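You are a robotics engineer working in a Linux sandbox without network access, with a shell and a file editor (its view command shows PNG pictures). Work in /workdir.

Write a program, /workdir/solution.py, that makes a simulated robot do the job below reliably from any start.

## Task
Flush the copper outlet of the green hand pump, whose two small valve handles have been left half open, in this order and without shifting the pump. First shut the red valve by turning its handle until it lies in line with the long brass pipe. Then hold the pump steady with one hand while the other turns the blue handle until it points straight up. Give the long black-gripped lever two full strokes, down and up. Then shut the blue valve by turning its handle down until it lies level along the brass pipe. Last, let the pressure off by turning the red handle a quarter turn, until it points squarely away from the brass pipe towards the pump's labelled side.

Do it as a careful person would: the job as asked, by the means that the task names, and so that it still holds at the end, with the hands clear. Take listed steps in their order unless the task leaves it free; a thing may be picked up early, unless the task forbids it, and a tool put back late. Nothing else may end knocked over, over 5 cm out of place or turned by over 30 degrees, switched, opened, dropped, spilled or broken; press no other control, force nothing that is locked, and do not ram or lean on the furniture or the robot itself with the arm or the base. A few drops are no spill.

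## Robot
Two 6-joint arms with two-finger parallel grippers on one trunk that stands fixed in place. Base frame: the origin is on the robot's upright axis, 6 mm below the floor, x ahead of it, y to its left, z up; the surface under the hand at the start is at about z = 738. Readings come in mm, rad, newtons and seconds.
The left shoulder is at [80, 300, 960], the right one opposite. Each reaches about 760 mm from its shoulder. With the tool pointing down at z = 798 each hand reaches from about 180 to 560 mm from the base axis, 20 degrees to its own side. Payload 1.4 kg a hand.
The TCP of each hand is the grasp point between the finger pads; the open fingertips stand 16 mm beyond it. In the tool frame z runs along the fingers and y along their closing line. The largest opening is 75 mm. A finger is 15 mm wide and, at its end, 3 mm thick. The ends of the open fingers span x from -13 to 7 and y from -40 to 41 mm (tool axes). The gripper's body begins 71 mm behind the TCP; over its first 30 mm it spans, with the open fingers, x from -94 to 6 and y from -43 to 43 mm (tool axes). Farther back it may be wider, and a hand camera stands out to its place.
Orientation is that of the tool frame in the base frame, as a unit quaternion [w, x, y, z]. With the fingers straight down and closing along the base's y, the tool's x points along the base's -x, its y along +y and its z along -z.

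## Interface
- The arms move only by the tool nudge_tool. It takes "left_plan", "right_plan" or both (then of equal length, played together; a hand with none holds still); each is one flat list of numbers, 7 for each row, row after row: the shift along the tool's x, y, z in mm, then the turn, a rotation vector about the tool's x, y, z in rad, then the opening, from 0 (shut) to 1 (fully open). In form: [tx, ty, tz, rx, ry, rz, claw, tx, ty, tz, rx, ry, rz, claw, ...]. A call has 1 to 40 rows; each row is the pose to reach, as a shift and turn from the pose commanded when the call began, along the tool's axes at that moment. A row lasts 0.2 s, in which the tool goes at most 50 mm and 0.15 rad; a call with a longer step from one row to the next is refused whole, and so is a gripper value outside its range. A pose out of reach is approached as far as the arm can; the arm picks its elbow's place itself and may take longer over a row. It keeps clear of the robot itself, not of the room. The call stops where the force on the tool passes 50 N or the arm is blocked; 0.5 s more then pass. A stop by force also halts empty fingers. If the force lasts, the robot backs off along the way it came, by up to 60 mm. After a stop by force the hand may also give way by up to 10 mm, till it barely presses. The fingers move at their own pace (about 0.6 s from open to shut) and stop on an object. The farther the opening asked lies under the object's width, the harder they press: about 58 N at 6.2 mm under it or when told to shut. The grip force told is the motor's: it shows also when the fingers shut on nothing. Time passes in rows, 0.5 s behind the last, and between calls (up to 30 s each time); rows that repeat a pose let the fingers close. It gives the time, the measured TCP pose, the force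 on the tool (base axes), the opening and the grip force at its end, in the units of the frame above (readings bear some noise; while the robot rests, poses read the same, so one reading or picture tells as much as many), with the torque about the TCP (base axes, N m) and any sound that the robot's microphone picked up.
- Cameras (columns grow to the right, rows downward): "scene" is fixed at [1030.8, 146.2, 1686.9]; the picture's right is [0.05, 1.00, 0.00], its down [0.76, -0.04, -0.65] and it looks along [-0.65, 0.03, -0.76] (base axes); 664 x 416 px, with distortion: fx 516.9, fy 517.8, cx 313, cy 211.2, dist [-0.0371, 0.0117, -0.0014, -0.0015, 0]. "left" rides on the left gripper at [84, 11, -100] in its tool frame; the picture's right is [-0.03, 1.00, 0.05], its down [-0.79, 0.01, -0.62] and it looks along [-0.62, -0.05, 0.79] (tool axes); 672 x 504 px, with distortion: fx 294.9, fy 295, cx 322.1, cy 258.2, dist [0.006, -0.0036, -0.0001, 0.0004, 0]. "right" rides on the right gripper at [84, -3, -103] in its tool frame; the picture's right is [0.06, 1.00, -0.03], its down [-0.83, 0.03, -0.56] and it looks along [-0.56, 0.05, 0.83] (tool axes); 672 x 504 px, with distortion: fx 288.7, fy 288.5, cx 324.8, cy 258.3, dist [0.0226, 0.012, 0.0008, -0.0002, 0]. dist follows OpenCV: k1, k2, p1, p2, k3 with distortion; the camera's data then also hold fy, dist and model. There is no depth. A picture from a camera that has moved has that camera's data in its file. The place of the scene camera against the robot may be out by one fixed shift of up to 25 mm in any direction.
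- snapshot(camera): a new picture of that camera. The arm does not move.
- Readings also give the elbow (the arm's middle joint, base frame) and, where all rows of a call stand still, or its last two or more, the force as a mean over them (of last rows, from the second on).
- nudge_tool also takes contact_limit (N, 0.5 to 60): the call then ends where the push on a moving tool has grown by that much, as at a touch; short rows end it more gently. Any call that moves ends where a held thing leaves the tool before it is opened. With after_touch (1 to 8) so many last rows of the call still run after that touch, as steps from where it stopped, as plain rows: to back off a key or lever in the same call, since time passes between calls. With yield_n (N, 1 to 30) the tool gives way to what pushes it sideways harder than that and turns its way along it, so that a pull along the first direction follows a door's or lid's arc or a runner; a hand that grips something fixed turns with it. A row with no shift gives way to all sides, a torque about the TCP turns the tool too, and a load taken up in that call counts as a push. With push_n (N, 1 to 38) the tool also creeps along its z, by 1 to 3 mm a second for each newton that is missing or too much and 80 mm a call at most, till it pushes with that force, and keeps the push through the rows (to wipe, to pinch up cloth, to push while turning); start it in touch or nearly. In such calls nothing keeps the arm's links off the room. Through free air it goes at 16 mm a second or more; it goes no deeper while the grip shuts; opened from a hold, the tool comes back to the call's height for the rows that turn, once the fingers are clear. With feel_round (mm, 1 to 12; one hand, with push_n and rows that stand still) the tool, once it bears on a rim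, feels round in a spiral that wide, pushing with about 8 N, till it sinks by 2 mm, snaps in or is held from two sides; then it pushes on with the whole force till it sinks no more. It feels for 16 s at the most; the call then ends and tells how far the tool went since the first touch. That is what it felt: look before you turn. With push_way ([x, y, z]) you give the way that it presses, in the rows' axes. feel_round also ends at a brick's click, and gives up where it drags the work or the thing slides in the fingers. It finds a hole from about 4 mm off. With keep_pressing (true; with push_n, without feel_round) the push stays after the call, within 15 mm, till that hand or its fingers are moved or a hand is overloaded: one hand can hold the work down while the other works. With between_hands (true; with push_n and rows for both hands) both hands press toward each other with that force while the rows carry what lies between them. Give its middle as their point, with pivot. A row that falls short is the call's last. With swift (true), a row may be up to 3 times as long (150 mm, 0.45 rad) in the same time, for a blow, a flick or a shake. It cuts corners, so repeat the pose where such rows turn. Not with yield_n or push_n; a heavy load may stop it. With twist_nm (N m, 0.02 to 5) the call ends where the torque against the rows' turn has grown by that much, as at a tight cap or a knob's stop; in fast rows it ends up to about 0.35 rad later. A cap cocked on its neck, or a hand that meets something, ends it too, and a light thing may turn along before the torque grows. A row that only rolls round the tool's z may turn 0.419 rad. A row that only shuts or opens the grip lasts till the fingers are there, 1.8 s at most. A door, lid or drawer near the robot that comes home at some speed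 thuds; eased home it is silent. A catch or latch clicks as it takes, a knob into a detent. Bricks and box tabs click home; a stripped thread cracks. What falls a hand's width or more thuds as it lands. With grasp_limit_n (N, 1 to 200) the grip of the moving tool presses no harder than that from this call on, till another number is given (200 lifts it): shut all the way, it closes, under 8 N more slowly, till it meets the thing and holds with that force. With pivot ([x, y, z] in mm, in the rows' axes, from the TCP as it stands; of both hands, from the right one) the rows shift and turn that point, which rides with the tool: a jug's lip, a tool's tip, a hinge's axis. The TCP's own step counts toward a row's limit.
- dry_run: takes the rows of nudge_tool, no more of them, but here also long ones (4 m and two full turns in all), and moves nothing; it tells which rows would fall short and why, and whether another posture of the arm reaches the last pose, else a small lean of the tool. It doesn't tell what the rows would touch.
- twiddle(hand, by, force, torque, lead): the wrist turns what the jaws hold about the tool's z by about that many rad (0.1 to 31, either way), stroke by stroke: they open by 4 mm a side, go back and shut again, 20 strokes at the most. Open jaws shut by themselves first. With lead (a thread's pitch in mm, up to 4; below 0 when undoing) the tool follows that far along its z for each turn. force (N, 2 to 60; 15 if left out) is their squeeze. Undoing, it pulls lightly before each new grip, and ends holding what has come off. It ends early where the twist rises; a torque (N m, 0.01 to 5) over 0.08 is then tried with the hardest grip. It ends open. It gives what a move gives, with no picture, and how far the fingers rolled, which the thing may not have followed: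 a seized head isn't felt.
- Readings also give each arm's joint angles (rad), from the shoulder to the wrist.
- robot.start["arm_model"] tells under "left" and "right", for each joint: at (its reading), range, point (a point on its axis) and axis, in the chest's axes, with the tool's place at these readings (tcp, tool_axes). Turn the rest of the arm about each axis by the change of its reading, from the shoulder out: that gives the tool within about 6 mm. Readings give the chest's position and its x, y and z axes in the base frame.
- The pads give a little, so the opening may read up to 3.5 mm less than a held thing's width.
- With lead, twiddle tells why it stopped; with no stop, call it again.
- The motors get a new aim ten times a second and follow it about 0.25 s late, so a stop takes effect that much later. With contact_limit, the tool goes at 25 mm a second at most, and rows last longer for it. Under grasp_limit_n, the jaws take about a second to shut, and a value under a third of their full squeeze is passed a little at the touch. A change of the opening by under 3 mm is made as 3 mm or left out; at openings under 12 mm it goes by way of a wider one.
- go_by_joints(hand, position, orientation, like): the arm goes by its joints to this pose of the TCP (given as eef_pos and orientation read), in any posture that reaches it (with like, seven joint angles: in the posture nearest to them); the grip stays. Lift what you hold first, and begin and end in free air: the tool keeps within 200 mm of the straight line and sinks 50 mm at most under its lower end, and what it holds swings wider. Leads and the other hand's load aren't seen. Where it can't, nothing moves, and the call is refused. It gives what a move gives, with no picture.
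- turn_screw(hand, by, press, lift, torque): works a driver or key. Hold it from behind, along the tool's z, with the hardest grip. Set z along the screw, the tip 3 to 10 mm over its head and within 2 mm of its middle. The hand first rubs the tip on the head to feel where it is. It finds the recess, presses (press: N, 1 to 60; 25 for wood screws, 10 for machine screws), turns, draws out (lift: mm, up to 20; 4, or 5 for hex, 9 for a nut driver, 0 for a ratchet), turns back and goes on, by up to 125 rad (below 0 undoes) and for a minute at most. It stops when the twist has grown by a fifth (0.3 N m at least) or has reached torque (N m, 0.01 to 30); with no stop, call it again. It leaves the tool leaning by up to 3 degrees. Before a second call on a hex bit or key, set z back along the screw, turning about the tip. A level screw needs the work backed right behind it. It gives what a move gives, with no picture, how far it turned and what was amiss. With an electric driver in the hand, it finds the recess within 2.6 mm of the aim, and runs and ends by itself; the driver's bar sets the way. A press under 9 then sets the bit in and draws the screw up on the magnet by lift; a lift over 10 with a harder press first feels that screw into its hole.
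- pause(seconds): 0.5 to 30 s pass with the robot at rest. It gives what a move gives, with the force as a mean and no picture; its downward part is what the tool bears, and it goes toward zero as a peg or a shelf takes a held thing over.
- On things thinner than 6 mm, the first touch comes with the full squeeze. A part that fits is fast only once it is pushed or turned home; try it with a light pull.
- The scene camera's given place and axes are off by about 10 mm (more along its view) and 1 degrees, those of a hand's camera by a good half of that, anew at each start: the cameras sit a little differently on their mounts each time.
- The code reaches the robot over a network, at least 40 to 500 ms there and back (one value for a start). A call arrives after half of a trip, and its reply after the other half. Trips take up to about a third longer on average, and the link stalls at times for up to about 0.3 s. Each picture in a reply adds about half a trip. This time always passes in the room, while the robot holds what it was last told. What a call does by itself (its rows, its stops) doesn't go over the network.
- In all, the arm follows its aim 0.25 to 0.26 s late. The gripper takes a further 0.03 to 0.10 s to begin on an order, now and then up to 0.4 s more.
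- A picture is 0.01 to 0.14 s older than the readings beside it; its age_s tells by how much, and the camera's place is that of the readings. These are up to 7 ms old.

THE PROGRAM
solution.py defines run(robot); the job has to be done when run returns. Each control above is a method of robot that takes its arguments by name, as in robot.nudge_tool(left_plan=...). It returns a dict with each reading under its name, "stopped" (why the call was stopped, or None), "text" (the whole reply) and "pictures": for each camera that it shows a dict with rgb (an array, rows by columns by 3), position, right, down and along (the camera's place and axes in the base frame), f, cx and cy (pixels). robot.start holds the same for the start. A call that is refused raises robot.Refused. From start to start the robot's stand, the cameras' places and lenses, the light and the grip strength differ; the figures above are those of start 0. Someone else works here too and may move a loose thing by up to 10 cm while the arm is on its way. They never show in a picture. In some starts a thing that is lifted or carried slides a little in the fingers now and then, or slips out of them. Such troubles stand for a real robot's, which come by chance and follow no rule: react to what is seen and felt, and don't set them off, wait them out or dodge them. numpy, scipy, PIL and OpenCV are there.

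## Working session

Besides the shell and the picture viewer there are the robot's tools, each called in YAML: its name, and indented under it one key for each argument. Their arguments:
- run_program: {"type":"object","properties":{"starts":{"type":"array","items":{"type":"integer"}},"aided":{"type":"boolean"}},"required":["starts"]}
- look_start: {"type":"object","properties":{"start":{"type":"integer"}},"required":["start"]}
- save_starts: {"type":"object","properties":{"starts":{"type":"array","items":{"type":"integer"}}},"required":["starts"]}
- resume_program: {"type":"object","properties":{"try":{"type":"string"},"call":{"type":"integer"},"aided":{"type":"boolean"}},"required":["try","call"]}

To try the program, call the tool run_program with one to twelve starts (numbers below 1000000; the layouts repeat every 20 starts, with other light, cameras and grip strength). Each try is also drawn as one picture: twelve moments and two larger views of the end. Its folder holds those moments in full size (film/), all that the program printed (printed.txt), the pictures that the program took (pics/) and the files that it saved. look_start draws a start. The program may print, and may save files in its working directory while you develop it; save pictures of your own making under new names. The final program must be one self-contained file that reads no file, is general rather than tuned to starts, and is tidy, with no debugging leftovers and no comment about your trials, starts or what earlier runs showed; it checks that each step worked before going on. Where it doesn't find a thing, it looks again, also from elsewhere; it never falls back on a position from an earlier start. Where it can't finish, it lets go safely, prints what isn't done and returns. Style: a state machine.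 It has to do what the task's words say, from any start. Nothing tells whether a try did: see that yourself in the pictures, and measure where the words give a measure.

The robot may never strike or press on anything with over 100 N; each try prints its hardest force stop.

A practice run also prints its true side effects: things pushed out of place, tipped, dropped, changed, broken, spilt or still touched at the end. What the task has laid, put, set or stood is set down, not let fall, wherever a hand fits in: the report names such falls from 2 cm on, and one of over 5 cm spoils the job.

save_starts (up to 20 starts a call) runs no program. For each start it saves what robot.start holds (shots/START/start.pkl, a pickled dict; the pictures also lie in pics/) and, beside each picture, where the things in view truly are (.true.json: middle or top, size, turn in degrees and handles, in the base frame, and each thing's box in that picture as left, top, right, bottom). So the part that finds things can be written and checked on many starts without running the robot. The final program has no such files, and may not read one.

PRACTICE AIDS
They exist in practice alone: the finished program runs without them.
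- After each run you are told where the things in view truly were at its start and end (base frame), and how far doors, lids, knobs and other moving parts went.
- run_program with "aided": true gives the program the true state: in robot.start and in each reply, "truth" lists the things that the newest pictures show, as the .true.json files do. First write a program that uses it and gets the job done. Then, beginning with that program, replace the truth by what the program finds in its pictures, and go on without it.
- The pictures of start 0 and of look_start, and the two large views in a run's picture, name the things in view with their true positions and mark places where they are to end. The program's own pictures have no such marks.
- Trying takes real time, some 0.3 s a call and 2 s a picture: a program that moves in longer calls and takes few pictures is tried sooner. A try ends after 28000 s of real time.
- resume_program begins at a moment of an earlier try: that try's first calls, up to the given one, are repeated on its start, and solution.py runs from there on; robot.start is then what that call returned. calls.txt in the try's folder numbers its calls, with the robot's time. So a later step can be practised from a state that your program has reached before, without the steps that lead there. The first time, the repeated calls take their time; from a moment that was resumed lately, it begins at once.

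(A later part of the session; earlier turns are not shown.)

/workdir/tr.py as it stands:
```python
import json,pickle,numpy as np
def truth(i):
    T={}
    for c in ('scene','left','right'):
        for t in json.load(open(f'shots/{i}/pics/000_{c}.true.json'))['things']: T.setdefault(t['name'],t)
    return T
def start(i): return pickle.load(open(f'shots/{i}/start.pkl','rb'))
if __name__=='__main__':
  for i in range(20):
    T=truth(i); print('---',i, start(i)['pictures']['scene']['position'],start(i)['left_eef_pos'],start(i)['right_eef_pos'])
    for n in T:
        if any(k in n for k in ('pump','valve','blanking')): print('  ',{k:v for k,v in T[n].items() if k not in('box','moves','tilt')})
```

```bash
cd /workdir && cat > tr2.py <<'E'
from tr import *
np.set_printoptions(precision=1,suppress=True,linewidth=200)
rows=[]
for i in range(20):
    T=truth(i); P=T['green test pump']; s=sum(P['size'])/(348+166+241)
    b=np.array(T['blue stub valve']['pivot']); l=np.array(T['pump lever']['pivot'])
    a=np.radians(P['yaw']+90); R=np.array([[np.cos(a),-np.sin(a),0],[np.sin(a),np.cos(a),0],[0,0,1]])
    o=np.array([*P['centre'][:2],P['foot_top_z'][0]])
    f=lambda p:R.T@(np.array(p)-o)/s
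    r=np.concatenate([f(T[n][k] if k=='pivot' else T[n][k][0]) for n in('red release valve','blue stub valve','pump lever') for k in('pivot','handles')])
    rows.append(r)
    print(i,round(s,3),o,P['yaw']+90,r)
    for n,t in T.items():
        if 'size' in t and t['foot_top_z'][1]-o[2]>90 and 'pump' not in n and 'blank' not in n and np.hypot(*(np.array(t['centre'][:2])-o[:2]))<520: print('       ',n,t['centre'],t['size'],t['foot_top_z'],f(t['centre']))
print(np.mean(rows,0))
E
python3 tr2.py; python3 -c "
from PIL import Image
W=Image.new('RGB',(1800,1300))
W.paste(Image.open('shots/5/pics/000_scene.png').crop((230,240,510,416)).resize((1120,704),Image.BICUBIC),(0,0))
W.paste(Image.open('shots/11/pics/000_scene.png').crop((180,160,350,416)).resize((680,1024),Image.BICUBIC),(1120,0))
W.paste(Image.open('shots/19/pics/000_scene.png').crop((190,270,470,416)).resize((1120,584),Image.BICUBIC),(0,704))
W.save('pics/z.png')"
```

```text
0 1.0 [634. 200. 738.] 5.0 [ -46.8   38.2  162.   -67.8   17.   165.   -64.6 -106.8  166.   -67.3 -138.7  198.    36.6  154.4  197.    38.3  -44.5  342. ]
        cream cleaner [440.0, 515.0, 837.0] [77.0, 44.0, 198.0] [738.0, 936.0] [-165.8  330.7   99. ]
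1 1.072 [658.  31. 793.] 1.0 [ -46.    39.1  162.4  -67.8   18.   165.2  -65.3 -106.2  167.1  -68.7 -136.9  197.8   38.2  154.3  197.8   38.4  -44.5  342.5]
        furniture polish can [482.0, -263.0, 894.0] [59.0, 59.0, 201.0] [793.0, 994.0] [-169.  -271.5   94.3]
        lid [482.0, -263.0, 989.0] [59.0, 59.0, 54.0] [962.0, 1016.0] [-169.  -271.5  182.9]
2 0.976 [658. 123. 716.] 3.0 [ -46.2   38.3  161.9  -67.8   16.9  164.9  -65.1 -106.4  167.   -67.8 -138.   197.7   37.9  155.   197.7   38.7  -44.1  342.2]
        lid [469.0, 449.0, 941.0] [37.0, 37.0, 23.0] [930.0, 953.0] [-175.9  343.6  230.5]
        cleaner bottle [469.0, 449.0, 833.0] [94.0, 58.0, 234.0] [716.0, 949.0] [-175.9  343.6  119.9]
        thick bleach bottle [523.0, -195.0, 840.0] [83.0, 66.0, 248.0] [716.0, 964.0] [-155.2 -318.1  127. ]
3 0.98 [669. 161. 714.] 5.0 [ -45.9   37.8  162.2  -67.1   17.1  165.3  -64.7 -107.   167.3  -67.3 -137.5  197.9   38.1  154.4  197.9   39.1  -44.4  341.8]
        lid [514.0, 462.0, 940.0] [37.0, 37.0, 23.0] [929.0, 952.0] [-130.8  319.7  230.6]
        cleaner bottle [514.0, 462.0, 831.0] [94.0, 58.0, 234.0] [714.0, 948.0] [-130.8  319.7  119.4]
        furniture polish can [567.0, -164.0, 806.0] [54.0, 54.0, 184.0] [714.0, 898.0] [-132.6 -321.3   93.9]
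4 1.075 [624.  -2. 789.] -3.0 [ -45.8   38.6  161.8  -67.    17.9  164.6  -66.1 -105.9  166.4  -69.1 -137.7  198.    39.4  153.8  197.1   38.7  -45.5  342.2]
5 1.074 [639.  26. 791.] -6.0 [ -46.1   38.2  162.   -67.3   17.3  164.8  -65.6 -106.1  166.6  -68.9 -137.4  198.3   39.1  153.9  197.4   38.5  -45.6  341.7]
6 1.003 [664. 106. 734.] 3.0 [ -45.9   39.4  162.6  -66.9   18.5  164.6  -66.4 -105.4  166.6  -69.1 -137.2  198.5   40.   153.7  197.5   38.6  -45.   342.1]
        thick bleach bottle [491.0, 363.0, 861.0] [85.0, 67.0, 254.0] [734.0, 988.0] [-158.9  265.   126.7]
        lid [491.0, 363.0, 978.0] [34.0, 34.0, 27.0] [965.0, 992.0] [-158.9  265.   243.4]
7 0.988 [654.  77. 730.] -1.0 [ -46.2   38.7  160.9  -67.1   18.1  164.   -67.  -105.4  166.   -69.5 -136.9  197.4   39.8  153.5  197.4   38.2  -44.9  341.1]
8 1.0 [688.  52. 740.] -5.0 [ -46.6   39.1  162.   -67.8   18.2  165.   -66.1 -105.2  167.   -69.4 -136.6  198.    38.7  154.   198.    38.1  -44.9  342. ]
        cream cleaner [568.0, 324.0, 839.0] [77.0, 44.0, 198.0] [740.0, 938.0] [-143.2  260.5   99. ]
        lid [497.0, -235.0, 923.0] [55.0, 55.0, 50.0] [898.0, 948.0] [-165.3 -302.6  183. ]
        furniture polish can [497.0, -235.0, 834.0] [55.0, 55.0, 188.0] [740.0, 928.0] [-165.3 -302.6   94. ]
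9 0.958 [687.  52. 696.] -5.0 [ -47.3   37.8  161.9  -67.4   16.1  165.   -65.  -107.4  167.1  -67.6 -138.   198.4   36.8  154.2  197.4   38.5  -44.8  342.5]
10 1.117 [586.  83. 826.] 5.0 [ -46.1   38.2  162.1  -67.8   16.7  164.8  -65.1 -106.7  166.6  -68.7 -137.8  197.9   38.6  153.9  197.9   38.3  -44.7  342.1]
        thick bleach bottle [382.0, 402.0, 968.0] [94.0, 75.0, 283.0] [826.0, 1109.0] [-157.1  300.5  127.2]
        furniture polish can [510.0, -278.0, 931.0] [61.0, 61.0, 210.0] [826.0, 1036.0] [ -96.  -316.2   94. ]
        lid [510.0, -278.0, 1030.0] [61.0, 61.0, 56.0] [1002.0, 1058.0] [ -96.  -316.2  182.7]
11 1.117 [636.  35. 813.] -3.0 [ -46.9   38.8  162.1  -68.2   17.9  164.8  -66.2 -105.7  166.6  -69.  -137.2  197.9   38.5  154.5  197.9   38.2  -44.6  342.1]
12 1.082 [634.  20. 798.] -3.0 [ -45.6   39.3  161.7  -67.6   17.7  164.5  -66.7 -105.3  166.3  -69.6 -136.9  197.8   40.1  153.9  197.8   38.4  -44.3  341.9]
        thick bleach bottle [576.0, 412.0, 935.0] [91.0, 73.0, 274.0] [798.0, 1072.0] [-72.5 359.  126.6]
13 0.984 [669.  50. 719.] -6.0 [ -45.9   38.1  161.6  -67.2   17.5  164.6  -65.4 -107.   166.6  -68.3 -138.   198.1   39.   154.3  197.1   39.5  -44.9  342.4]
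        washing-up liquid [488.0, 342.0, 826.0] [74.0, 47.0, 214.0] [719.0, 932.0] [-213.9  275.9  108.7]
14 1.091 [654. 163. 804.] 3.0 [ -45.7   39.1  161.3  -67.    17.3  164.   -65.2 -105.8  165.8  -67.7 -136.8  197.9   39.3  153.9  197.    39.   -44.2  341.8]
        cleaner bottle [493.0, 475.0, 934.0] [105.0, 65.0, 261.0] [804.0, 1064.0] [-132.4  293.2  119.1]
        lid [493.0, 475.0, 1055.0] [42.0, 42.0, 25.0] [1043.0, 1068.0] [-132.4  293.2  230. ]
15 0.959 [611. 183. 708.] 5.0 [ -45.8   38.6  161.6  -67.6   17.4  164.8  -64.8 -106.3  166.9  -67.5 -137.5  198.1   38.7  154.7  197.1   39.   -44.2  342. ]
        lid [443.0, 421.0, 941.0] [33.0, 33.0, 26.0] [928.0, 954.0] [-152.9  262.5  243. ]
        thick bleach bottle [443.0, 421.0, 829.0] [81.0, 65.0, 243.0] [708.0, 951.0] [-152.9  262.5  126.2]
16 1.111 [613.  60. 810.] -3.0 [ -47.1   38.1  162.   -67.6   17.2  164.7  -64.7 -106.1  166.5  -67.6 -137.8  198.    37.   154.2  198.    38.3  -43.9  342. ]
        washing-up liquid [487.0, 383.0, 931.0] [83.0, 54.0, 241.0] [810.0, 1051.0] [-128.4  284.3  108.9]
17 1.098 [639.  36. 803.] -3.0 [ -46.7   38.6  162.1  -67.5   17.4  164.8  -64.6 -106.4  166.7  -67.6 -137.6  198.5   37.5  154.3  197.6   38.8  -44.5  342.4]
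18 0.988 [673.  45. 731.] -6.0 [ -46.8   38.8  161.9  -68.1   18.3  165.   -66.2 -105.7  166.   -69.1 -136.5  197.4   38.7  154.7  197.4   38.2  -43.8  342.1]
19 0.963 [684. 203. 714.] 3.0 [ -46.8   38.9  162.   -67.7   18.1  165.1  -66.9 -105.7  167.2  -69.6 -136.7  198.4   39.3  153.9  197.3   38.2  -44.6  342.7]
        measuring jug [507.0, 517.0, 781.0] [161.0, 111.0, 135.0] [714.0, 849.0] [-166.5  335.3   69.6]
[ -46.3   38.6  161.9  -67.5   17.5  164.8  -65.6 -106.1  166.6  -68.5 -137.4  198.    38.6  154.2  197.5   38.6  -44.6  342.1]
```

View /workdir/pics/z.png

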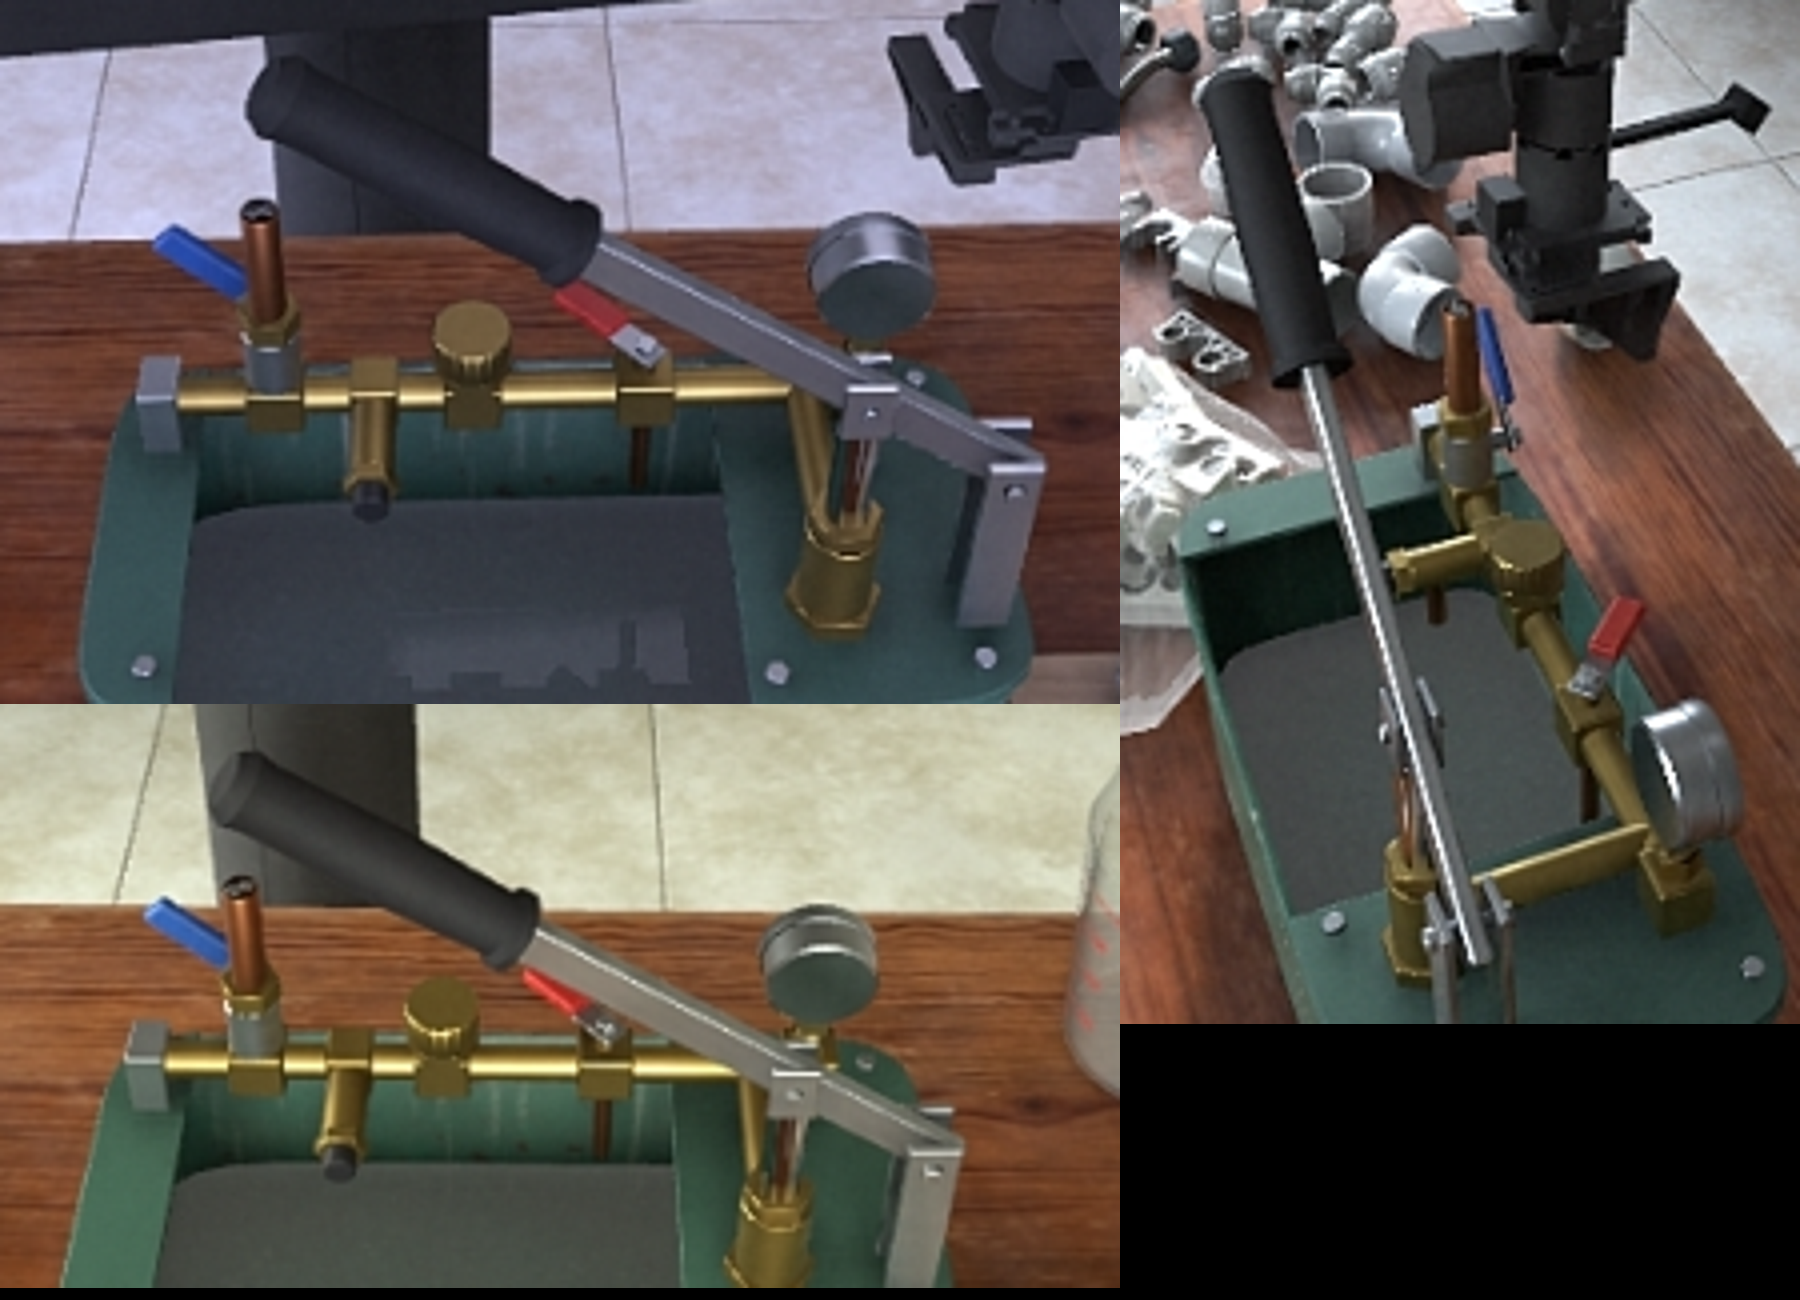

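```bash
mkdir -p /workdir/dev && cd /workdir && mv tr.py tr2.py dev/ && cd dev && sed -i "s#f'shots/#f'/workdir/shots/#g" tr.py && cat >> tr.py <<'E'
def pump_pose(T):
    """origin, yaw, scale of the pump from truth (dict by name), by least squares on the pivots"""
    M=np.array([[-48,40,168],[-68,-110,173],[40,160,205],[0,0,125.]])
    P=np.array([T['red release valve']['pivot'],T['blue stub valve']['pivot'],T['pump lever']['pivot'],T['green test pump']['centre']])
    s=sum(T['green test pump']['size'])/(361+172+250)
    m=M-M.mean(0); p=P-P.mean(0)
    a=np.arctan2((m[:,0]*p[:,1]-m[:,1]*p[:,0]).sum(),(m[:,:2]*p[:,:2]).sum())
    R=np.array([[np.cos(a),-np.sin(a),0],[np.sin(a),np.cos(a),0],[0,0,1]])
    o=P.mean(0)-s*R@M.mean(0)
    return o,a,s
E
cat > kin.py <<'E'
import numpy as np
from scipy.spatial.transform import Rotation as Rot
def rot(v): return Rot.from_rotvec(v).as_matrix()
def rotvec(R): return Rot.from_matrix(R).as_rotvec()
X,Y,Z=np.eye(3)
def tool_axes(yaw,pitch,roll=0):
    """deg; pitch = how far below level the fingers point"""
    yaw,pitch,roll=np.radians([yaw,pitch,roll])
    return rot(Z*yaw)@rot(Y*(np.pi/2+pitch))@rot(Z*roll)
def rod(a,t):
    K=np.array([[0,-a[2],a[1]],[a[2],0,-a[0]],[-a[1],a[0],0]])
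    return np.eye(3)+np.sin(t)*K+(1-np.cos(t))*K@K
class Kin:
    def __init__(s,start,hand):
        m=start['arm_model'][hand]; c=np.array(start['chest position']); 
        s.idx=[i for i,r in enumerate(m['range']) if r[1]>r[0]]
        s.at=np.array(m['at'])[s.idx]; s.rng=np.array(m['range'])[s.idx]
        s.pt=np.array(m['point'])[s.idx]+c; s.ax=np.array(m['axis'])[s.idx]; s.ax/=np.linalg.norm(s.ax,axis=1)[:,None]
        s.tcp=np.array(m['tcp'])+c; s.R=Rot.from_matrix(np.array(m['tool_axes']).T).as_matrix()
    def fk(s,q,full=False):
        R=np.eye(3); t=np.zeros(3); P=[];A=[]
        for p,a,d in zip(s.pt,s.ax,q-s.at):
            P.append(R@p+t); A.append(R@a)
            r=rod(a,d); t=t+R@(p-r@p); R=R@r
        if full: return R@s.tcp+t,R@s.R,np.array(P),np.array(A)
        return R@s.tcp+t,R@s.R
    def jac(s,q):
        p,R,P,A=s.fk(q,True); return np.vstack([np.cross(A,p-P).T,A.T])
    def ik(s,p,R,q=None):
        q=(s.at if q is None else q).copy()
        for it in range(60):
            pp,RR,P,A=s.fk(q,True)
            e=np.r_[p-pp,200*rotvec(R@RR.T)]
            if np.linalg.norm(e)<0.2: break
            J=np.vstack([np.cross(A,pp-P).T,200*A.T])
            d=np.linalg.solve(J.T@J+25*np.eye(6),J.T@e)
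            d*=min(1,0.4/np.abs(d).max())
            q=np.clip(q+d,s.rng[:,0],s.rng[:,1])
        return q,np.linalg.norm(e)
E
cat > t1.py <<'E'
from tr import *; from kin import *
np.set_printoptions(precision=2,suppress=True,linewidth=200)
for i in range(20):
    st=start(i); o,a,s=pump_pose(truth(i)); R=rot(Z*a); W=lambda p:o+s*R@np.array(p)
    out=[]
    for nm,pt in (('red',[-48,5,170]),('blue',[-71,-145,208]),('levup',[40,160-275*.809,205+275*.588]),('levdn',[40,-115,205]),('hold',[-80,100,125])):
        for h in('left','right'):
            K=Kin(st,h); p=W(pt); d=p-K.pt[0]; yaw=np.degrees(np.arctan2(d[1],d[0]))
            ok=[pi for pi in range(-40,95,5) if K.ik(p,tool_axes(yaw,pi))[1]<1]
            out.append(f"{nm[:5] if h=='left' else ''} {h[0]} y{yaw:3.0f} "+(f"{min(ok):3d}..{max(ok):2d}" if ok else '  none '))
    print(i,round(s,2),' '.join(out))
E
python3 t1.py
```

```text
0 0.96 red l y-11  -5..70  r y 43 -35..25 blue l y-25 -10..60  r y 34 -15..45 levup l y-14 -35..25  r y 36 -30..-10 levdn l y-18 -20..40  r y 32 -35..20 hold l y -1   5..85  r y 50 -15..10
1 1.03 red l y-26 -20..50  r y 31 -20..40 blue l y-39 -30..30  r y 19 -15..55 levup l y-27 -40..-5  r y 23 -40.. 0 levdn l y-31 -35..10  r y 18 -30..30 hold l y-18  -5..65  r y 40 -25..35
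2 0.94 red l y-18  -5..60  r y 38 -40..35 blue l y-30 -15..50  r y 28 -10..55 levup l y-20 -40..20  r y 30 -40.. 5 levdn l y-24 -35..30  r y 26 -40..25 hold l y-10   5..75  r y 45 -25..25
3 0.95 red l y-14  -5..60  r y 39 -30..25 blue l y-27 -15..50  r y 30 -15..45 levup l y-17 -40..20  r y 32 -25..-10 levdn l y-20 -35..30  r y 28 -30..15 hold l y -6   5..75  r y 46 -15..10
4 1.04 red l y-30 -15..50  r y 31 -15..50 blue l y-43 -30..35  r y 17 -15..65 levup l y-32 -40.. 0  r y 21 -40..15 levdn l y-35 -40..15  r y 16 -25..40 hold l y-22  -5..70  r y 40 -15..45
5 1.04 red l y-26 -15..50  r y 32 -20..45 blue l y-40 -25..35  r y 21 -15..60 levup l y-29 -40.. 0  r y 23 -40..10 levdn l y-33 -40..15  r y 18 -25..35 hold l y-18  -5..70  r y 41 -25..40
6 0.97 red l y-19 -10..60  r y 36 -25..35 blue l y-32 -20..45  r y 26 -15..50 levup l y-21 -40..15  r y 28 -40.. 5 levdn l y-25 -40..25  r y 25 -40..25 hold l y-11   0..75  r y 44 -30..25
7 0.95 red l y-22 -10..60  r y 35 -20..40 blue l y-35 -15..45  r y 25 -10..60 levup l y-24 -40..15  r y 27 -40..15 levdn l y-28 -40..25  r y 23 -25..35 hold l y-14   0..75  r y 42 -35..35
8 0.96 red l y-22 -15..50  r y 32 -25..35 blue l y-35 -25..35  r y 22 -15..55 levup l y-25 -40.. 5  r y 24 -40.. 5 levdn l y-29 -30..15  r y 20 -30..30 hold l y-14  -5..65  r y 39 -30..25
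9 0.92 red l y-22 -10..50  r y 32 -25..40 blue l y-34 -20..40  r y 22 -10..60 levup l y-25 -40..10  r y 24 -40..15 levdn l y-29 -25..15  r y 20 -30..35 hold l y-15   0..65  r y 39 -25..30
10 1.08 red l y-25 -15..60  r y 39 -20..45 blue l y-39 -25..40  r y 25 -20..55 levup l y-26 -40.. 5  r y 29 -40.. 0 levdn l y-30 -35..25  r y 24 -30..35 hold l y-15  -5..80  r y 48 -20..40
11 1.08 red l y-26 -20..50  r y 33 -25..40 blue l y-40 -30..35  r y 20 -20..55 levup l y-29 -40..-5  r y 23 -40.. 0 levdn l y-33 -40..15  r y 19 -30..30 hold l y-17  -5..70  r y 42 -25..35
12 1.04 red l y-27 -15..50  r y 32 -20..45 blue l y-41 -30..35  r y 19 -15..60 levup l y-30 -40.. 0  r y 22 -40..10 levdn l y-33 -40..15  r y 18 -25..35 hold l y-19  -5..70  r y 41 -20..40
13 0.95 red l y-23 -10..55  r y 32 -20..40 blue l y-36 -20..45  r y 23 -10..60 levup l y-26 -40..10  r y 24 -40..15 levdn l y-30 -35..20  r y 20 -25..35 hold l y-15   0..70  r y 40 -35..30
14 1.05 red l y-14 -15..55  r y 41 -40..20 blue l y-29 -25..45  r y 30 -25..40 levup l y-17 -40.. 5  r y 32   none  levdn l y-22 -35..25  r y 28 -40..15 hold l y -4  -5..75  r y 48 -25..10
15 0.92 red l y-13   0..75  r y 44 -40..35 blue l y-27  -5..65  r y 35 -10..55 levup l y-16 -25..35  r y 36 -40..10 levdn l y-20 -15..45  r y 32 -40..30 hold l y -4  10..90  r y 50 -20..20
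16 1.07 red l y-25 -15..55  r y 36 -20..40 blue l y-40 -25..40  r y 24 -15..60 levup l y-28 -40.. 5  r y 26 -40.. 5 levdn l y-32 -40..20  r y 22 -25..35 hold l y-15  -5..75  r y 45 -25..35
17 1.06 red l y-26 -15..50  r y 33 -20..40 blue l y-40 -30..35  r y 21 -15..55 levup l y-28 -40..-5  r y 23 -40.. 5 levdn l y-32 -40..15  r y 19 -30..35 hold l y-17  -5..70  r y 42 -25..35
18 0.95 red l y-23 -10..50  r y 32 -20..40 blue l y-36 -20..40  r y 22 -10..60 levup l y-26 -40..10  r y 24 -40..15 levdn l y-30 -35..20  r y 20 -25..35 hold l y-16   0..65  r y 39 -35..30
19 0.93 red l y -9  -5..60  r y 41 -15.. 5 blue l y-23 -10..55  r y 33 -20..40 levup l y-13 -40..20  r y 34   none  levdn l y-17 -30..35  r y 31 -10.. 0 hold l y -1   0..70  r y 47   none 
```

```bash
cd /workdir && cat > dev/ex1.py <<'E'
import pickle, json
from tr import pump_pose
E
cat dev/kin.py > solution.py && sed -n '/^def pump_pose/,$p' dev/tr.py >> solution.py && cat >> solution.py <<'E'
import pickle
def q2R(q): return Rot.from_quat([q[1],q[2],q[3],q[0]]).as_matrix()
def run(robot):
    np.set_printoptions(precision=2,suppress=True,linewidth=200)
    st=robot.start
    tr=st['truth']; print(type(tr), str(tr)[:300])
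    T={t['name']:t for t in (tr['things'] if isinstance(tr,dict) else tr)}
    o,a,s=pump_pose(T); Rp=rot(Z*a); W=lambda p:o+s*Rp@np.array(p,float)
    cmd={h:(np.array(st[h+'_eef_pos']),q2R(st[h+'_orientation'])) for h in('left','right')}
    log=[]
    def go(h,p,R,g=1):
        p0,R0=cmd[h]; d=R0.T@(p-p0); v=rotvec(R0.T@R)
        n=int(max(np.linalg.norm(d)/30,np.linalg.norm(v)/0.12))+1
        rows=[[*(d*k/n),*(v*k/n),g] for k in range(1,n+1)]
        r=robot.nudge_tool(**{h+'_plan':[float(x) for x in np.ravel(rows)]})
        cmd[h]=(p,R)
        print(h,'t',r['time'],'err',np.array(r[h+'_eef_pos'])-p,np.degrees(rotvec(q2R(r[h+'_orientation'])@R.T)),r[h+'_ft_force'],r['stopped'],list(r['pictures']))
        return r
    def look(h,tgt,dist,yaw,pitch,roll=0,g=1):
        R=tool_axes(yaw,pitch,roll); dirn=R@np.array([-0.37,0,0.93]); cam=W(tgt)-dist*dirn
        r=go(h,cam-R@np.array([84,0,-100]),R,g)
        if len(log)==0: print(r['text'])
        r=robot.snapshot(camera=h); 
        if len(log)==0: print(r['text'], list(r))
        log.append((h,r))
    for h in('left','right'):
        p,R=cmd[h]; go(h,np.array([330,p[1],1080]),tool_axes(0,70))
    look('left',[-50,0,170],380,-15,50)
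    look('left',[-50,40,160],250,-10,55)
    look('left',[-50,20,170],200,-10,55,0,0)
    look('left',[-50,20,170],200,-10,45,0,0.5)
    look('left',[-50,-100,190],230,-25,40)
    look('left',[-50,0,200],300,-10,20)
    look('left',[-50,0,200],300,-10,20,90)
    look('left',[-50,0,200],300,-10,20,-90)
    look('left',[-50,120,170],230,0,55)
    go('left',np.array([330,300,1080]),tool_axes(0,70))
    look('right',[-50,0,170],400,38,45)
    look('right',[-70,-130,190],220,32,35)
    look('right',[-70,-130,190],220,10,20)
    print(robot.dry_run(right_plan=[0,0,400,0,0,0,1]))
    pickle.dump((st,log),open('log.pkl','wb'))
E
```

```text
(no output)
```

run_program:
  starts: [0]
  aided: true

```text
start 0: the program ran to its end; ended at 39 s after 28 calls; force stops 0; side effects: none; picture: runs/002_start0/film.png
truly, at the start (base frame, mm): red release valve middle [568.0, 215.0, 902.0], turned to 45.0 degrees (shut 0.0, open 90.0); green test pump middle [634.0, 200.0, 858.0], turned -85.0 degrees; blue stub valve middle [579.0, 65.0, 927.0], turned to 45.0 degrees (shut 0.0, open 90.0); pump lever middle [672.0, 199.0, 1050.0], turned to -0.0 degrees (shut 0.0, open 36.0); narrow waste elbow middle [461.0, -205.0, 758.0], turned -25.0 degrees; cream cleaner flip lid middle [440.0, 515.0, 940.0], turned to -0.0 degrees (shut 0.0, open 150.0); wide waste elbow middle [565.0, -234.0, 761.0], turned -54.0 degrees; cream cleaner middle [440.0, 515.0, 837.0], turned 37.0 degrees; waste pipe adaptor middle [592.0, -339.0, 760.0], turned -85.0 degrees; swept waste bend middle [540.0, -436.0, 761.0], turned -136.0 degrees; brass blanking cap middle [590.0, 166.0, 906.0], turned -85.0 degrees; pump piston middle [662.0, 304.0, 931.0], slid to 0.0 (shut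 0.0, open 39.0); swept waste tee middle [632.0, -286.0, 761.0], turned -50.0 degrees; large push-fit coupler collet middle [476.0, -531.0, 756.0], slid to -0.0 (shut 0.0, open 1.0); large push-fit coupler collar middle [491.0, -526.0, 756.0], turned to -0.0 degrees (shut 0.0, open 90.0); large push-fit coupler middle [509.0, -519.0, 756.0], turned 18.0 degrees
truly, at the end (base frame, mm): red release valve middle [568.0, 215.0, 902.0], turned to 45.0 degrees (shut 0.0, open 90.0); green test pump middle [634.0, 200.0, 858.0], turned -85.0 degrees; blue stub valve middle [579.0, 65.0, 927.0], turned to 45.0 degrees (shut 0.0, open 90.0); pump lever middle [672.0, 199.0, 1050.0], turned to -0.0 degrees (shut 0.0, open 36.0); brass blanking cap middle [590.0, 166.0, 906.0], turned -85.0 degrees; cream cleaner flip lid middle [440.0, 515.0, 940.0], turned to -0.0 degrees (shut 0.0, open 150.0); pump gauge needle middle [565.0, 317.0, 935.0], turned to 0.0 degrees (shut 0.0, open 270.0); pump piston middle [662.0, 304.0, 931.0], slid to 0.0 (shut 0.0, open 39.0); narrow waste elbow middle [461.0, -205.0, 758.0], turned -25.0 degrees; cream cleaner middle [440.0, 515.0, 837.0], turned 37.0 degrees; wide waste elbow middle [565.0, -234.0, 761.0], turned -54.0 degrees; clear pipe clip bag middle [760.0, -84.0, 768.0], turned -85.0 degrees; small loose clip left lid middle [696.0, -212.0, 745.0], turned to -0.0 degrees (shut 0.0, open 150.0); small double pipe clip middle [692.0, -235.0, 745.0], turned -61.0 degrees; swept waste tee middle [632.0, -286.0, 761.0], turned -50.0 degrees; small loose clip right lid middle [714.0, -244.0, 745.0], turned to -0.0 degrees (shut 0.0, open 150.0)
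truly, parts that move: red release valve turns from 0 (shut) to 90 (open) degrees: 45 at the start, 45 to 45 on the way, 45 at the end; blue stub valve turns from 0 (shut) to 90 (open) degrees: 45 at the start, 45 to 45 on the way, 45 at the end; pump lever turns from 0 (shut) to 36 (open) degrees: -0 at the start, -0 to -0 on the way, -0 at the end; cream cleaner flip lid turns from 0 (shut) to 150 (open) degrees: -0 at the start, -0 to -0 on the way, -0 at the end; pump piston slides from 0 (shut) to 39 (open) mm: 0 at the start, 0 to 0 on the way, 0 at the end; large push-fit coupler collet slides from 0 (shut) to 1 (open) mm: -0 at the start, -0 to -0 on the way, -0 at the end; large push-fit coupler collar turns from 0 (shut) to 90 (open) degrees: -0 at the start, -0 to -0 on the way, -0 at the end; large push-fit coupler collar turns from 0 (shut) to 90 (open) degrees: -0 at the start, -0 to -0 on the way, -0 at the end
oot_top_z': [738.0, 979.0]}, {'name': 'blue stub valve', 'centre': [579.0, 65.0, 927.0], 'handles': [[579.0, 56.0, 936.0]], 'moves': 'turns', 'axis': [-1.0, -0.1, 0.0], 'pivot': [579.0, 88.0, 904.0], 'now': 45.0, 'shut_open': [0.0, 90.0]}, {'name': 'pump lever', 'centre': [672.0, 199.0, 1050.0], 'handles': [[676.0, 159.0, 1080.0]], 'moves': 'turns', 'axis': [1.0, 0.1, 0.0], 'pivot': [657.0, 357.0, 935.0], 'now': -0.0, 'shut_open': [0.0, 36.0]}, {'name': 'brass blanking cap', 'centre': [590.0, 166.0, 906.0], 'size': [31.0, 31.0, 15.0], 'yaw': -85.0, 'tilt': 0, 'foot_top_z': [898.0, 914.0]}, {'name': 'cream cleaner flip lid', 'centre': [440.0, 515.0, 940.0], 'handles': [[453.0, 498.0, 937.0]], 'moves': 'turns', 'axis': [-0.8, -0.6, 0.0], 'pivot': [429.0, 530.0, 937.0], 'now': -0.0, 'shut_open': [0.0, 150.0]}, {'name': 'pump gauge needle', 'centre': [565.0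, 317.0, 935.0], 'moves': 'turns', 'axis': [1.0, 0.1, 0.0], 'pivot': [565.0, 317.0, 935.0], 'now': 0.0, 'shut_open': [0.0, 270.0]}, {'name': 'pump piston', 'centre': [662.0, 304.0, 931.0], 'moves': 'slides', 'axis': [0.0, 0.0, -1.0], 'now': 0.0, 'shut_open': [0.0, 39.0]}, {'name': 'narrow waste elbow', 'centre': [461.0, -205.0, 758.0], 'size': [64.0, 64.0, 39.0], 'yaw': -25.0, 'tilt': 19, 'foot_top_z': [725.0, 791.0]}, {'name': 'cream cleaner', 'centre': [440.0, 515.0, 837.0], 'size': [77.0, 44.0, 198.0], 'yaw': 37.0, 'tilt': 0, 'foot_top_z': [738.0, 936.0]}, {'name': 'wide waste elbow', 'centre': [565.0, -234.0, 761.0], 'size': [72.0, 72.0, 46.0], 'yaw': -54.0, 'tilt': 2, 'foot_top_z': [736.0, 786.0]}, {'name': 'clear pipe clip bag', 'centre': [760.0, -84.0, 768.0], 'size': [295.0, 281.0, 61.0], 'yaw': -85.0, 'tilt': 0, 'foot_top_z': [738.0, 798.0]}, {'name': 'small loose clip left lid', 'centre': [696.0, -212.0, 745.0], 'handles': [[698.0, -210.0, 745.0]], 'moves': 'turns', 'axis': [0.0, 0.0, -1.0], 'pivot': [696.0, -221.0, 745.0], 'now': -0.0, 'shut_open': [0.0, 150.0]}, {'name': 'small double pipe clip', 'centre': [692.0, -235.0, 745.0], 'size': [64.0, 21.0, 14.0], 'yaw': -61.0, 'tilt': 0, 'foot_top_z': [738.0, 752.0]}, {'name': 'swept waste tee', 'centre': [632.0, -286.0, 761.0], 'size': [108.0, 82.0, 46.0], 'yaw': -50.0, 'tilt': 0, 'foot_top_z': [738.0, 783.0]}, {'name': 'small loose clip right lid', 'centre': [714.0, -244.0, 745.0], 'handles': [[717.0, -243.0, 745.0]], 'moves': 'turns', 'axis': [0.0, 0.0, 1.0], 'pivot': [706.0, -239.0, 745.0], 'now': -0.0, 'shut_open': [0.0, 150.0]}], 'pictures': {}}
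```

```bash
cd /workdir && ls runs/002_start0 runs/002_start0/pics | head -80 | tr '\n' ' '; cut -c1-700 runs/002_start0/printed.txt | grep -v -E '^(right|left)_|chest'; head -5 runs/002_start0/calls.txt | cut -c1-200
```

```text
runs/002_start0: calls.txt film film.png log.pkl pics printed.txt solution.py  runs/002_start0/pics: 000_left.json 000_left.png 000_right.json 000_right.png 000_scene.json 000_scene.png 005_left.json 005_left.png 007_left.json 007_left.png 009_left.json 009_left.png 012_left.json 012_left.png 014_left.json 014_left.png 016_left.json 016_left.png 019_left.json 019_left.png 022_left.json 022_left.png 024_left.json 024_left.png 028_right.json 028_right.png 031_right.json 031_right.png 033_right.json 033_right.png <class 'list'> [{'name': 'red release valve', 'centre': [568.0, 215.0, 902.0], 'handles': [[565.0, 211.0, 903.0]], 'moves': 'turns', 'axis': [0.0, 0.0, -1.0], 'pivot': [584.0, 234.0, 900.0], 'now': 45.0, 'shut_open': [0.0, 90.0]}, {'name': 'green test pump', 'centre': [634.0, 200.0, 858.0], 'size': [348.0, 166.0, 
left t 2.0 err [ 0.2  0.7 -3.8] [-0.04  0.55  0.23] [-2.4, -1.3, -5.0] None []
right t 4.2 err [ 0.2 -1.2 -3.8] [-0.13  0.55  0.09] [0.0, 0.2, -3.1] None []
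left t 5.7 err [-2.47  0.79  1.95] [0.16 0.41 0.62] [2.9, -0.6, 5.0] None []
time: 5.7
left joints allow a turn about the tool's z of: [1.92, -2.269]
taken ['stopped', 'text', 'taken', 'truth', 'pictures']
left t 7.7 err [-5.7  -0.02  1.46] [-0.06  0.43 -0.38] [-7.1, 0.4, -3.3] None []
left t 9.6 err [-5.58  1.44  2.2 ] [-0.23  0.55 -0.56] [-5.4, 0.7, -2.4] None []
left t 10.9 err [ 1.13 -1.05 -1.6 ] [-0.03  0.16 -0.08] [6.0, -0.6, 1.7] None []
left t 12.8 err [ 0.58  0.76 -7.98] [0.21 0.97 0.4 ] [2.7, -1.0, -0.1] None []
left t 14.7 err [ 3.06 -2.84  1.4 ] [ 0.26 -0.15 -0.6 ] [3.8, -0.8, 1.2] None []
left t 18.7 err [ 0.08 -0.53  2.13] [-0.43 -0.03  0.  ] [-2.2, 1.3, 2.3] None []
left t 25.1 err [0.76 0.95 2.23] [ 0.32 -0.03 -0.08] [2.0, -0.9, 0.5] None []
left t 28.9 err [-0.4   0.92  2.61] [-0.57 -0.28  0.3 ] [-0.2, 1.4, 0.1] None []
left t 31.3 err [-1.6  1.1 -5.5] [-0.47  0.3   0.03] [-0.1, 1.2, -1.8] None []
right t 34.4 err [-1.16 -1.55  1.3 ] [ 0.17  0.49 -0.36] [-4.0, -6.7, -5.0] None []
right t 36.3 err [ 0.22 -0.58 10.27] [ 0.56 -0.47 -0.13] [-1.8, -0.7, 1.4] None []
right t 38.1 err [ 0.34 -1.78  8.98] [ 0.51 -0.43  0.13] [1.5, 0.4, 1.7] None []
{'stopped': None, 'text': 'right hand would fall short: row 1 (row 1: the arm is stretched; short by 187.0 mm and 0.0 rad; no clear posture reaches the last pose from here)', 'right hand would fall short': 'row 1 (row 1: the arm is stretched; short by 187.0 mm and 0.0 rad; no clear posture reaches the last pose from here)', 'truth': [{'name': 'red release valve', 'centre': [568.0, 215.0, 902.0], 'handles': [[565.0, 211.0, 903.0]], 'moves': 'turns', 'axis': [0.0, 0.0, -1.0], 'pivot': [584.0, 234.0, 900.0], 'now': 45.0, 'shut_open': [0.0, 90.0]}, {'name': 'green test pump', 'centre': [634.0, 200.0, 858.0], 'size': [348.0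, 166.0, 241.0], 'yaw': -85.0, 'tilt': 0, 'foot_top_z': [738.0, 979.0]}, {
1 2.0 s nudge_tool
2 4.2 s nudge_tool
3 5.7 s nudge_tool
4 5.9 s snapshot
5 7.7 s nudge_tool
```

View /workdir/runs/002_start0/film.png

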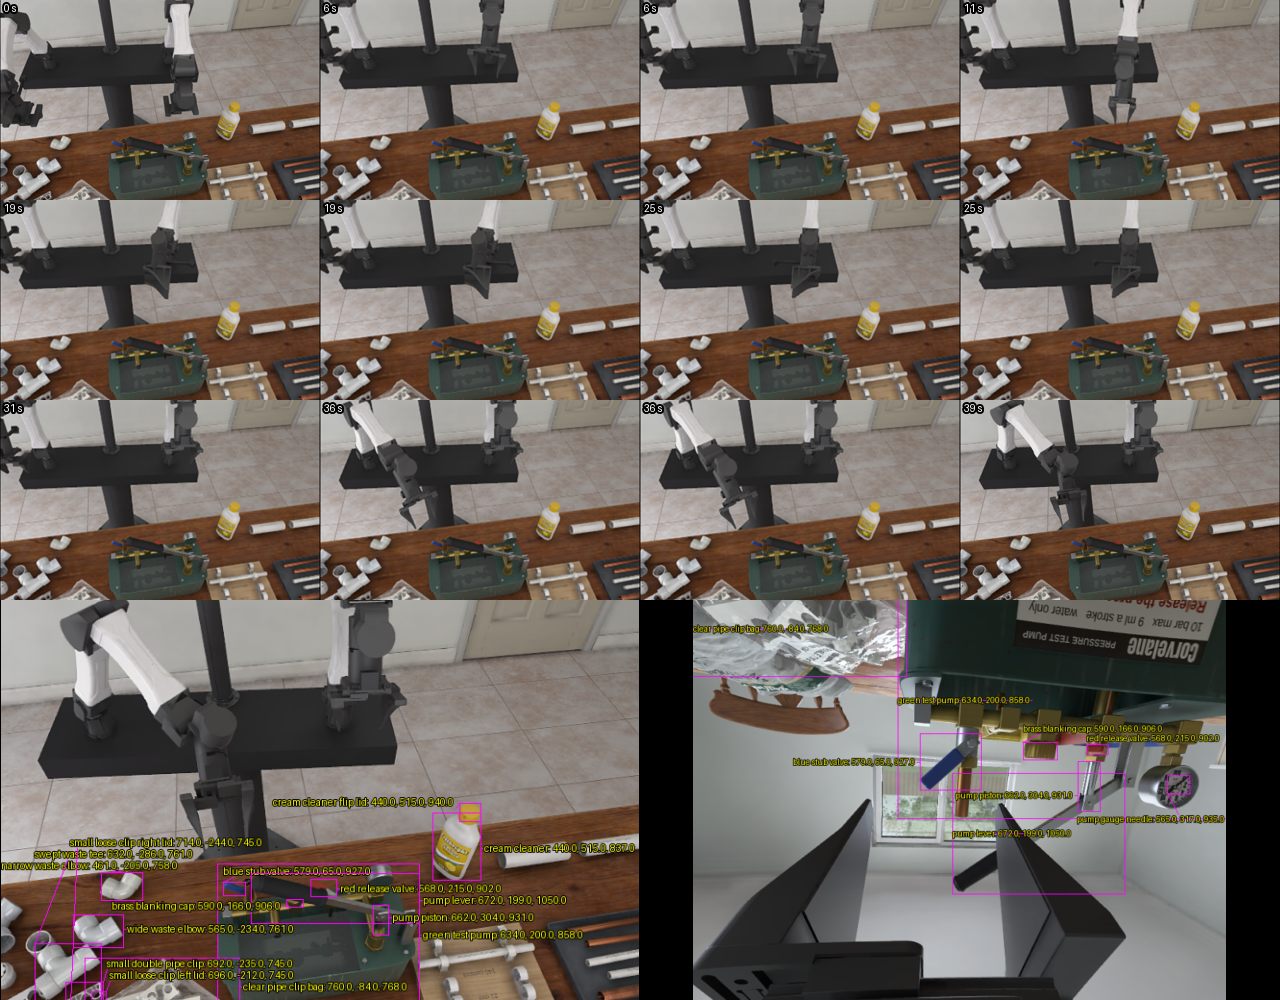

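```bash
cd /workdir && cat > dev/mont.py <<'E'
import sys
from PIL import Image
def mont(files,out,cols=3,rot=True,scale=1.0):
    ims=[f if isinstance(f,Image.Image) else Image.open(f).convert('RGB') for f in files]
    if rot: ims=[i.rotate(180) for i in ims]
    ims=[i.resize((int(i.width*scale),int(i.height*scale)),Image.LANCZOS) for i in ims]
    w=max(i.width for i in ims);h=max(i.height for i in ims)
    W=Image.new('RGB',(w*cols,h*((len(ims)+cols-1)//cols)))
    for k,i in enumerate(ims): W.paste(i,(w*(k%cols),h*(k//cols)))
    W.save(out)
E
cd dev && python3 -c "
from mont import *
mont([f'/workdir/runs/002_start0/pics/{n}.png' for n in ('005_left','007_left','009_left','014_left','028_right','031_right')],'/workdir/pics/z.png')"
```

```text
(no output)
```

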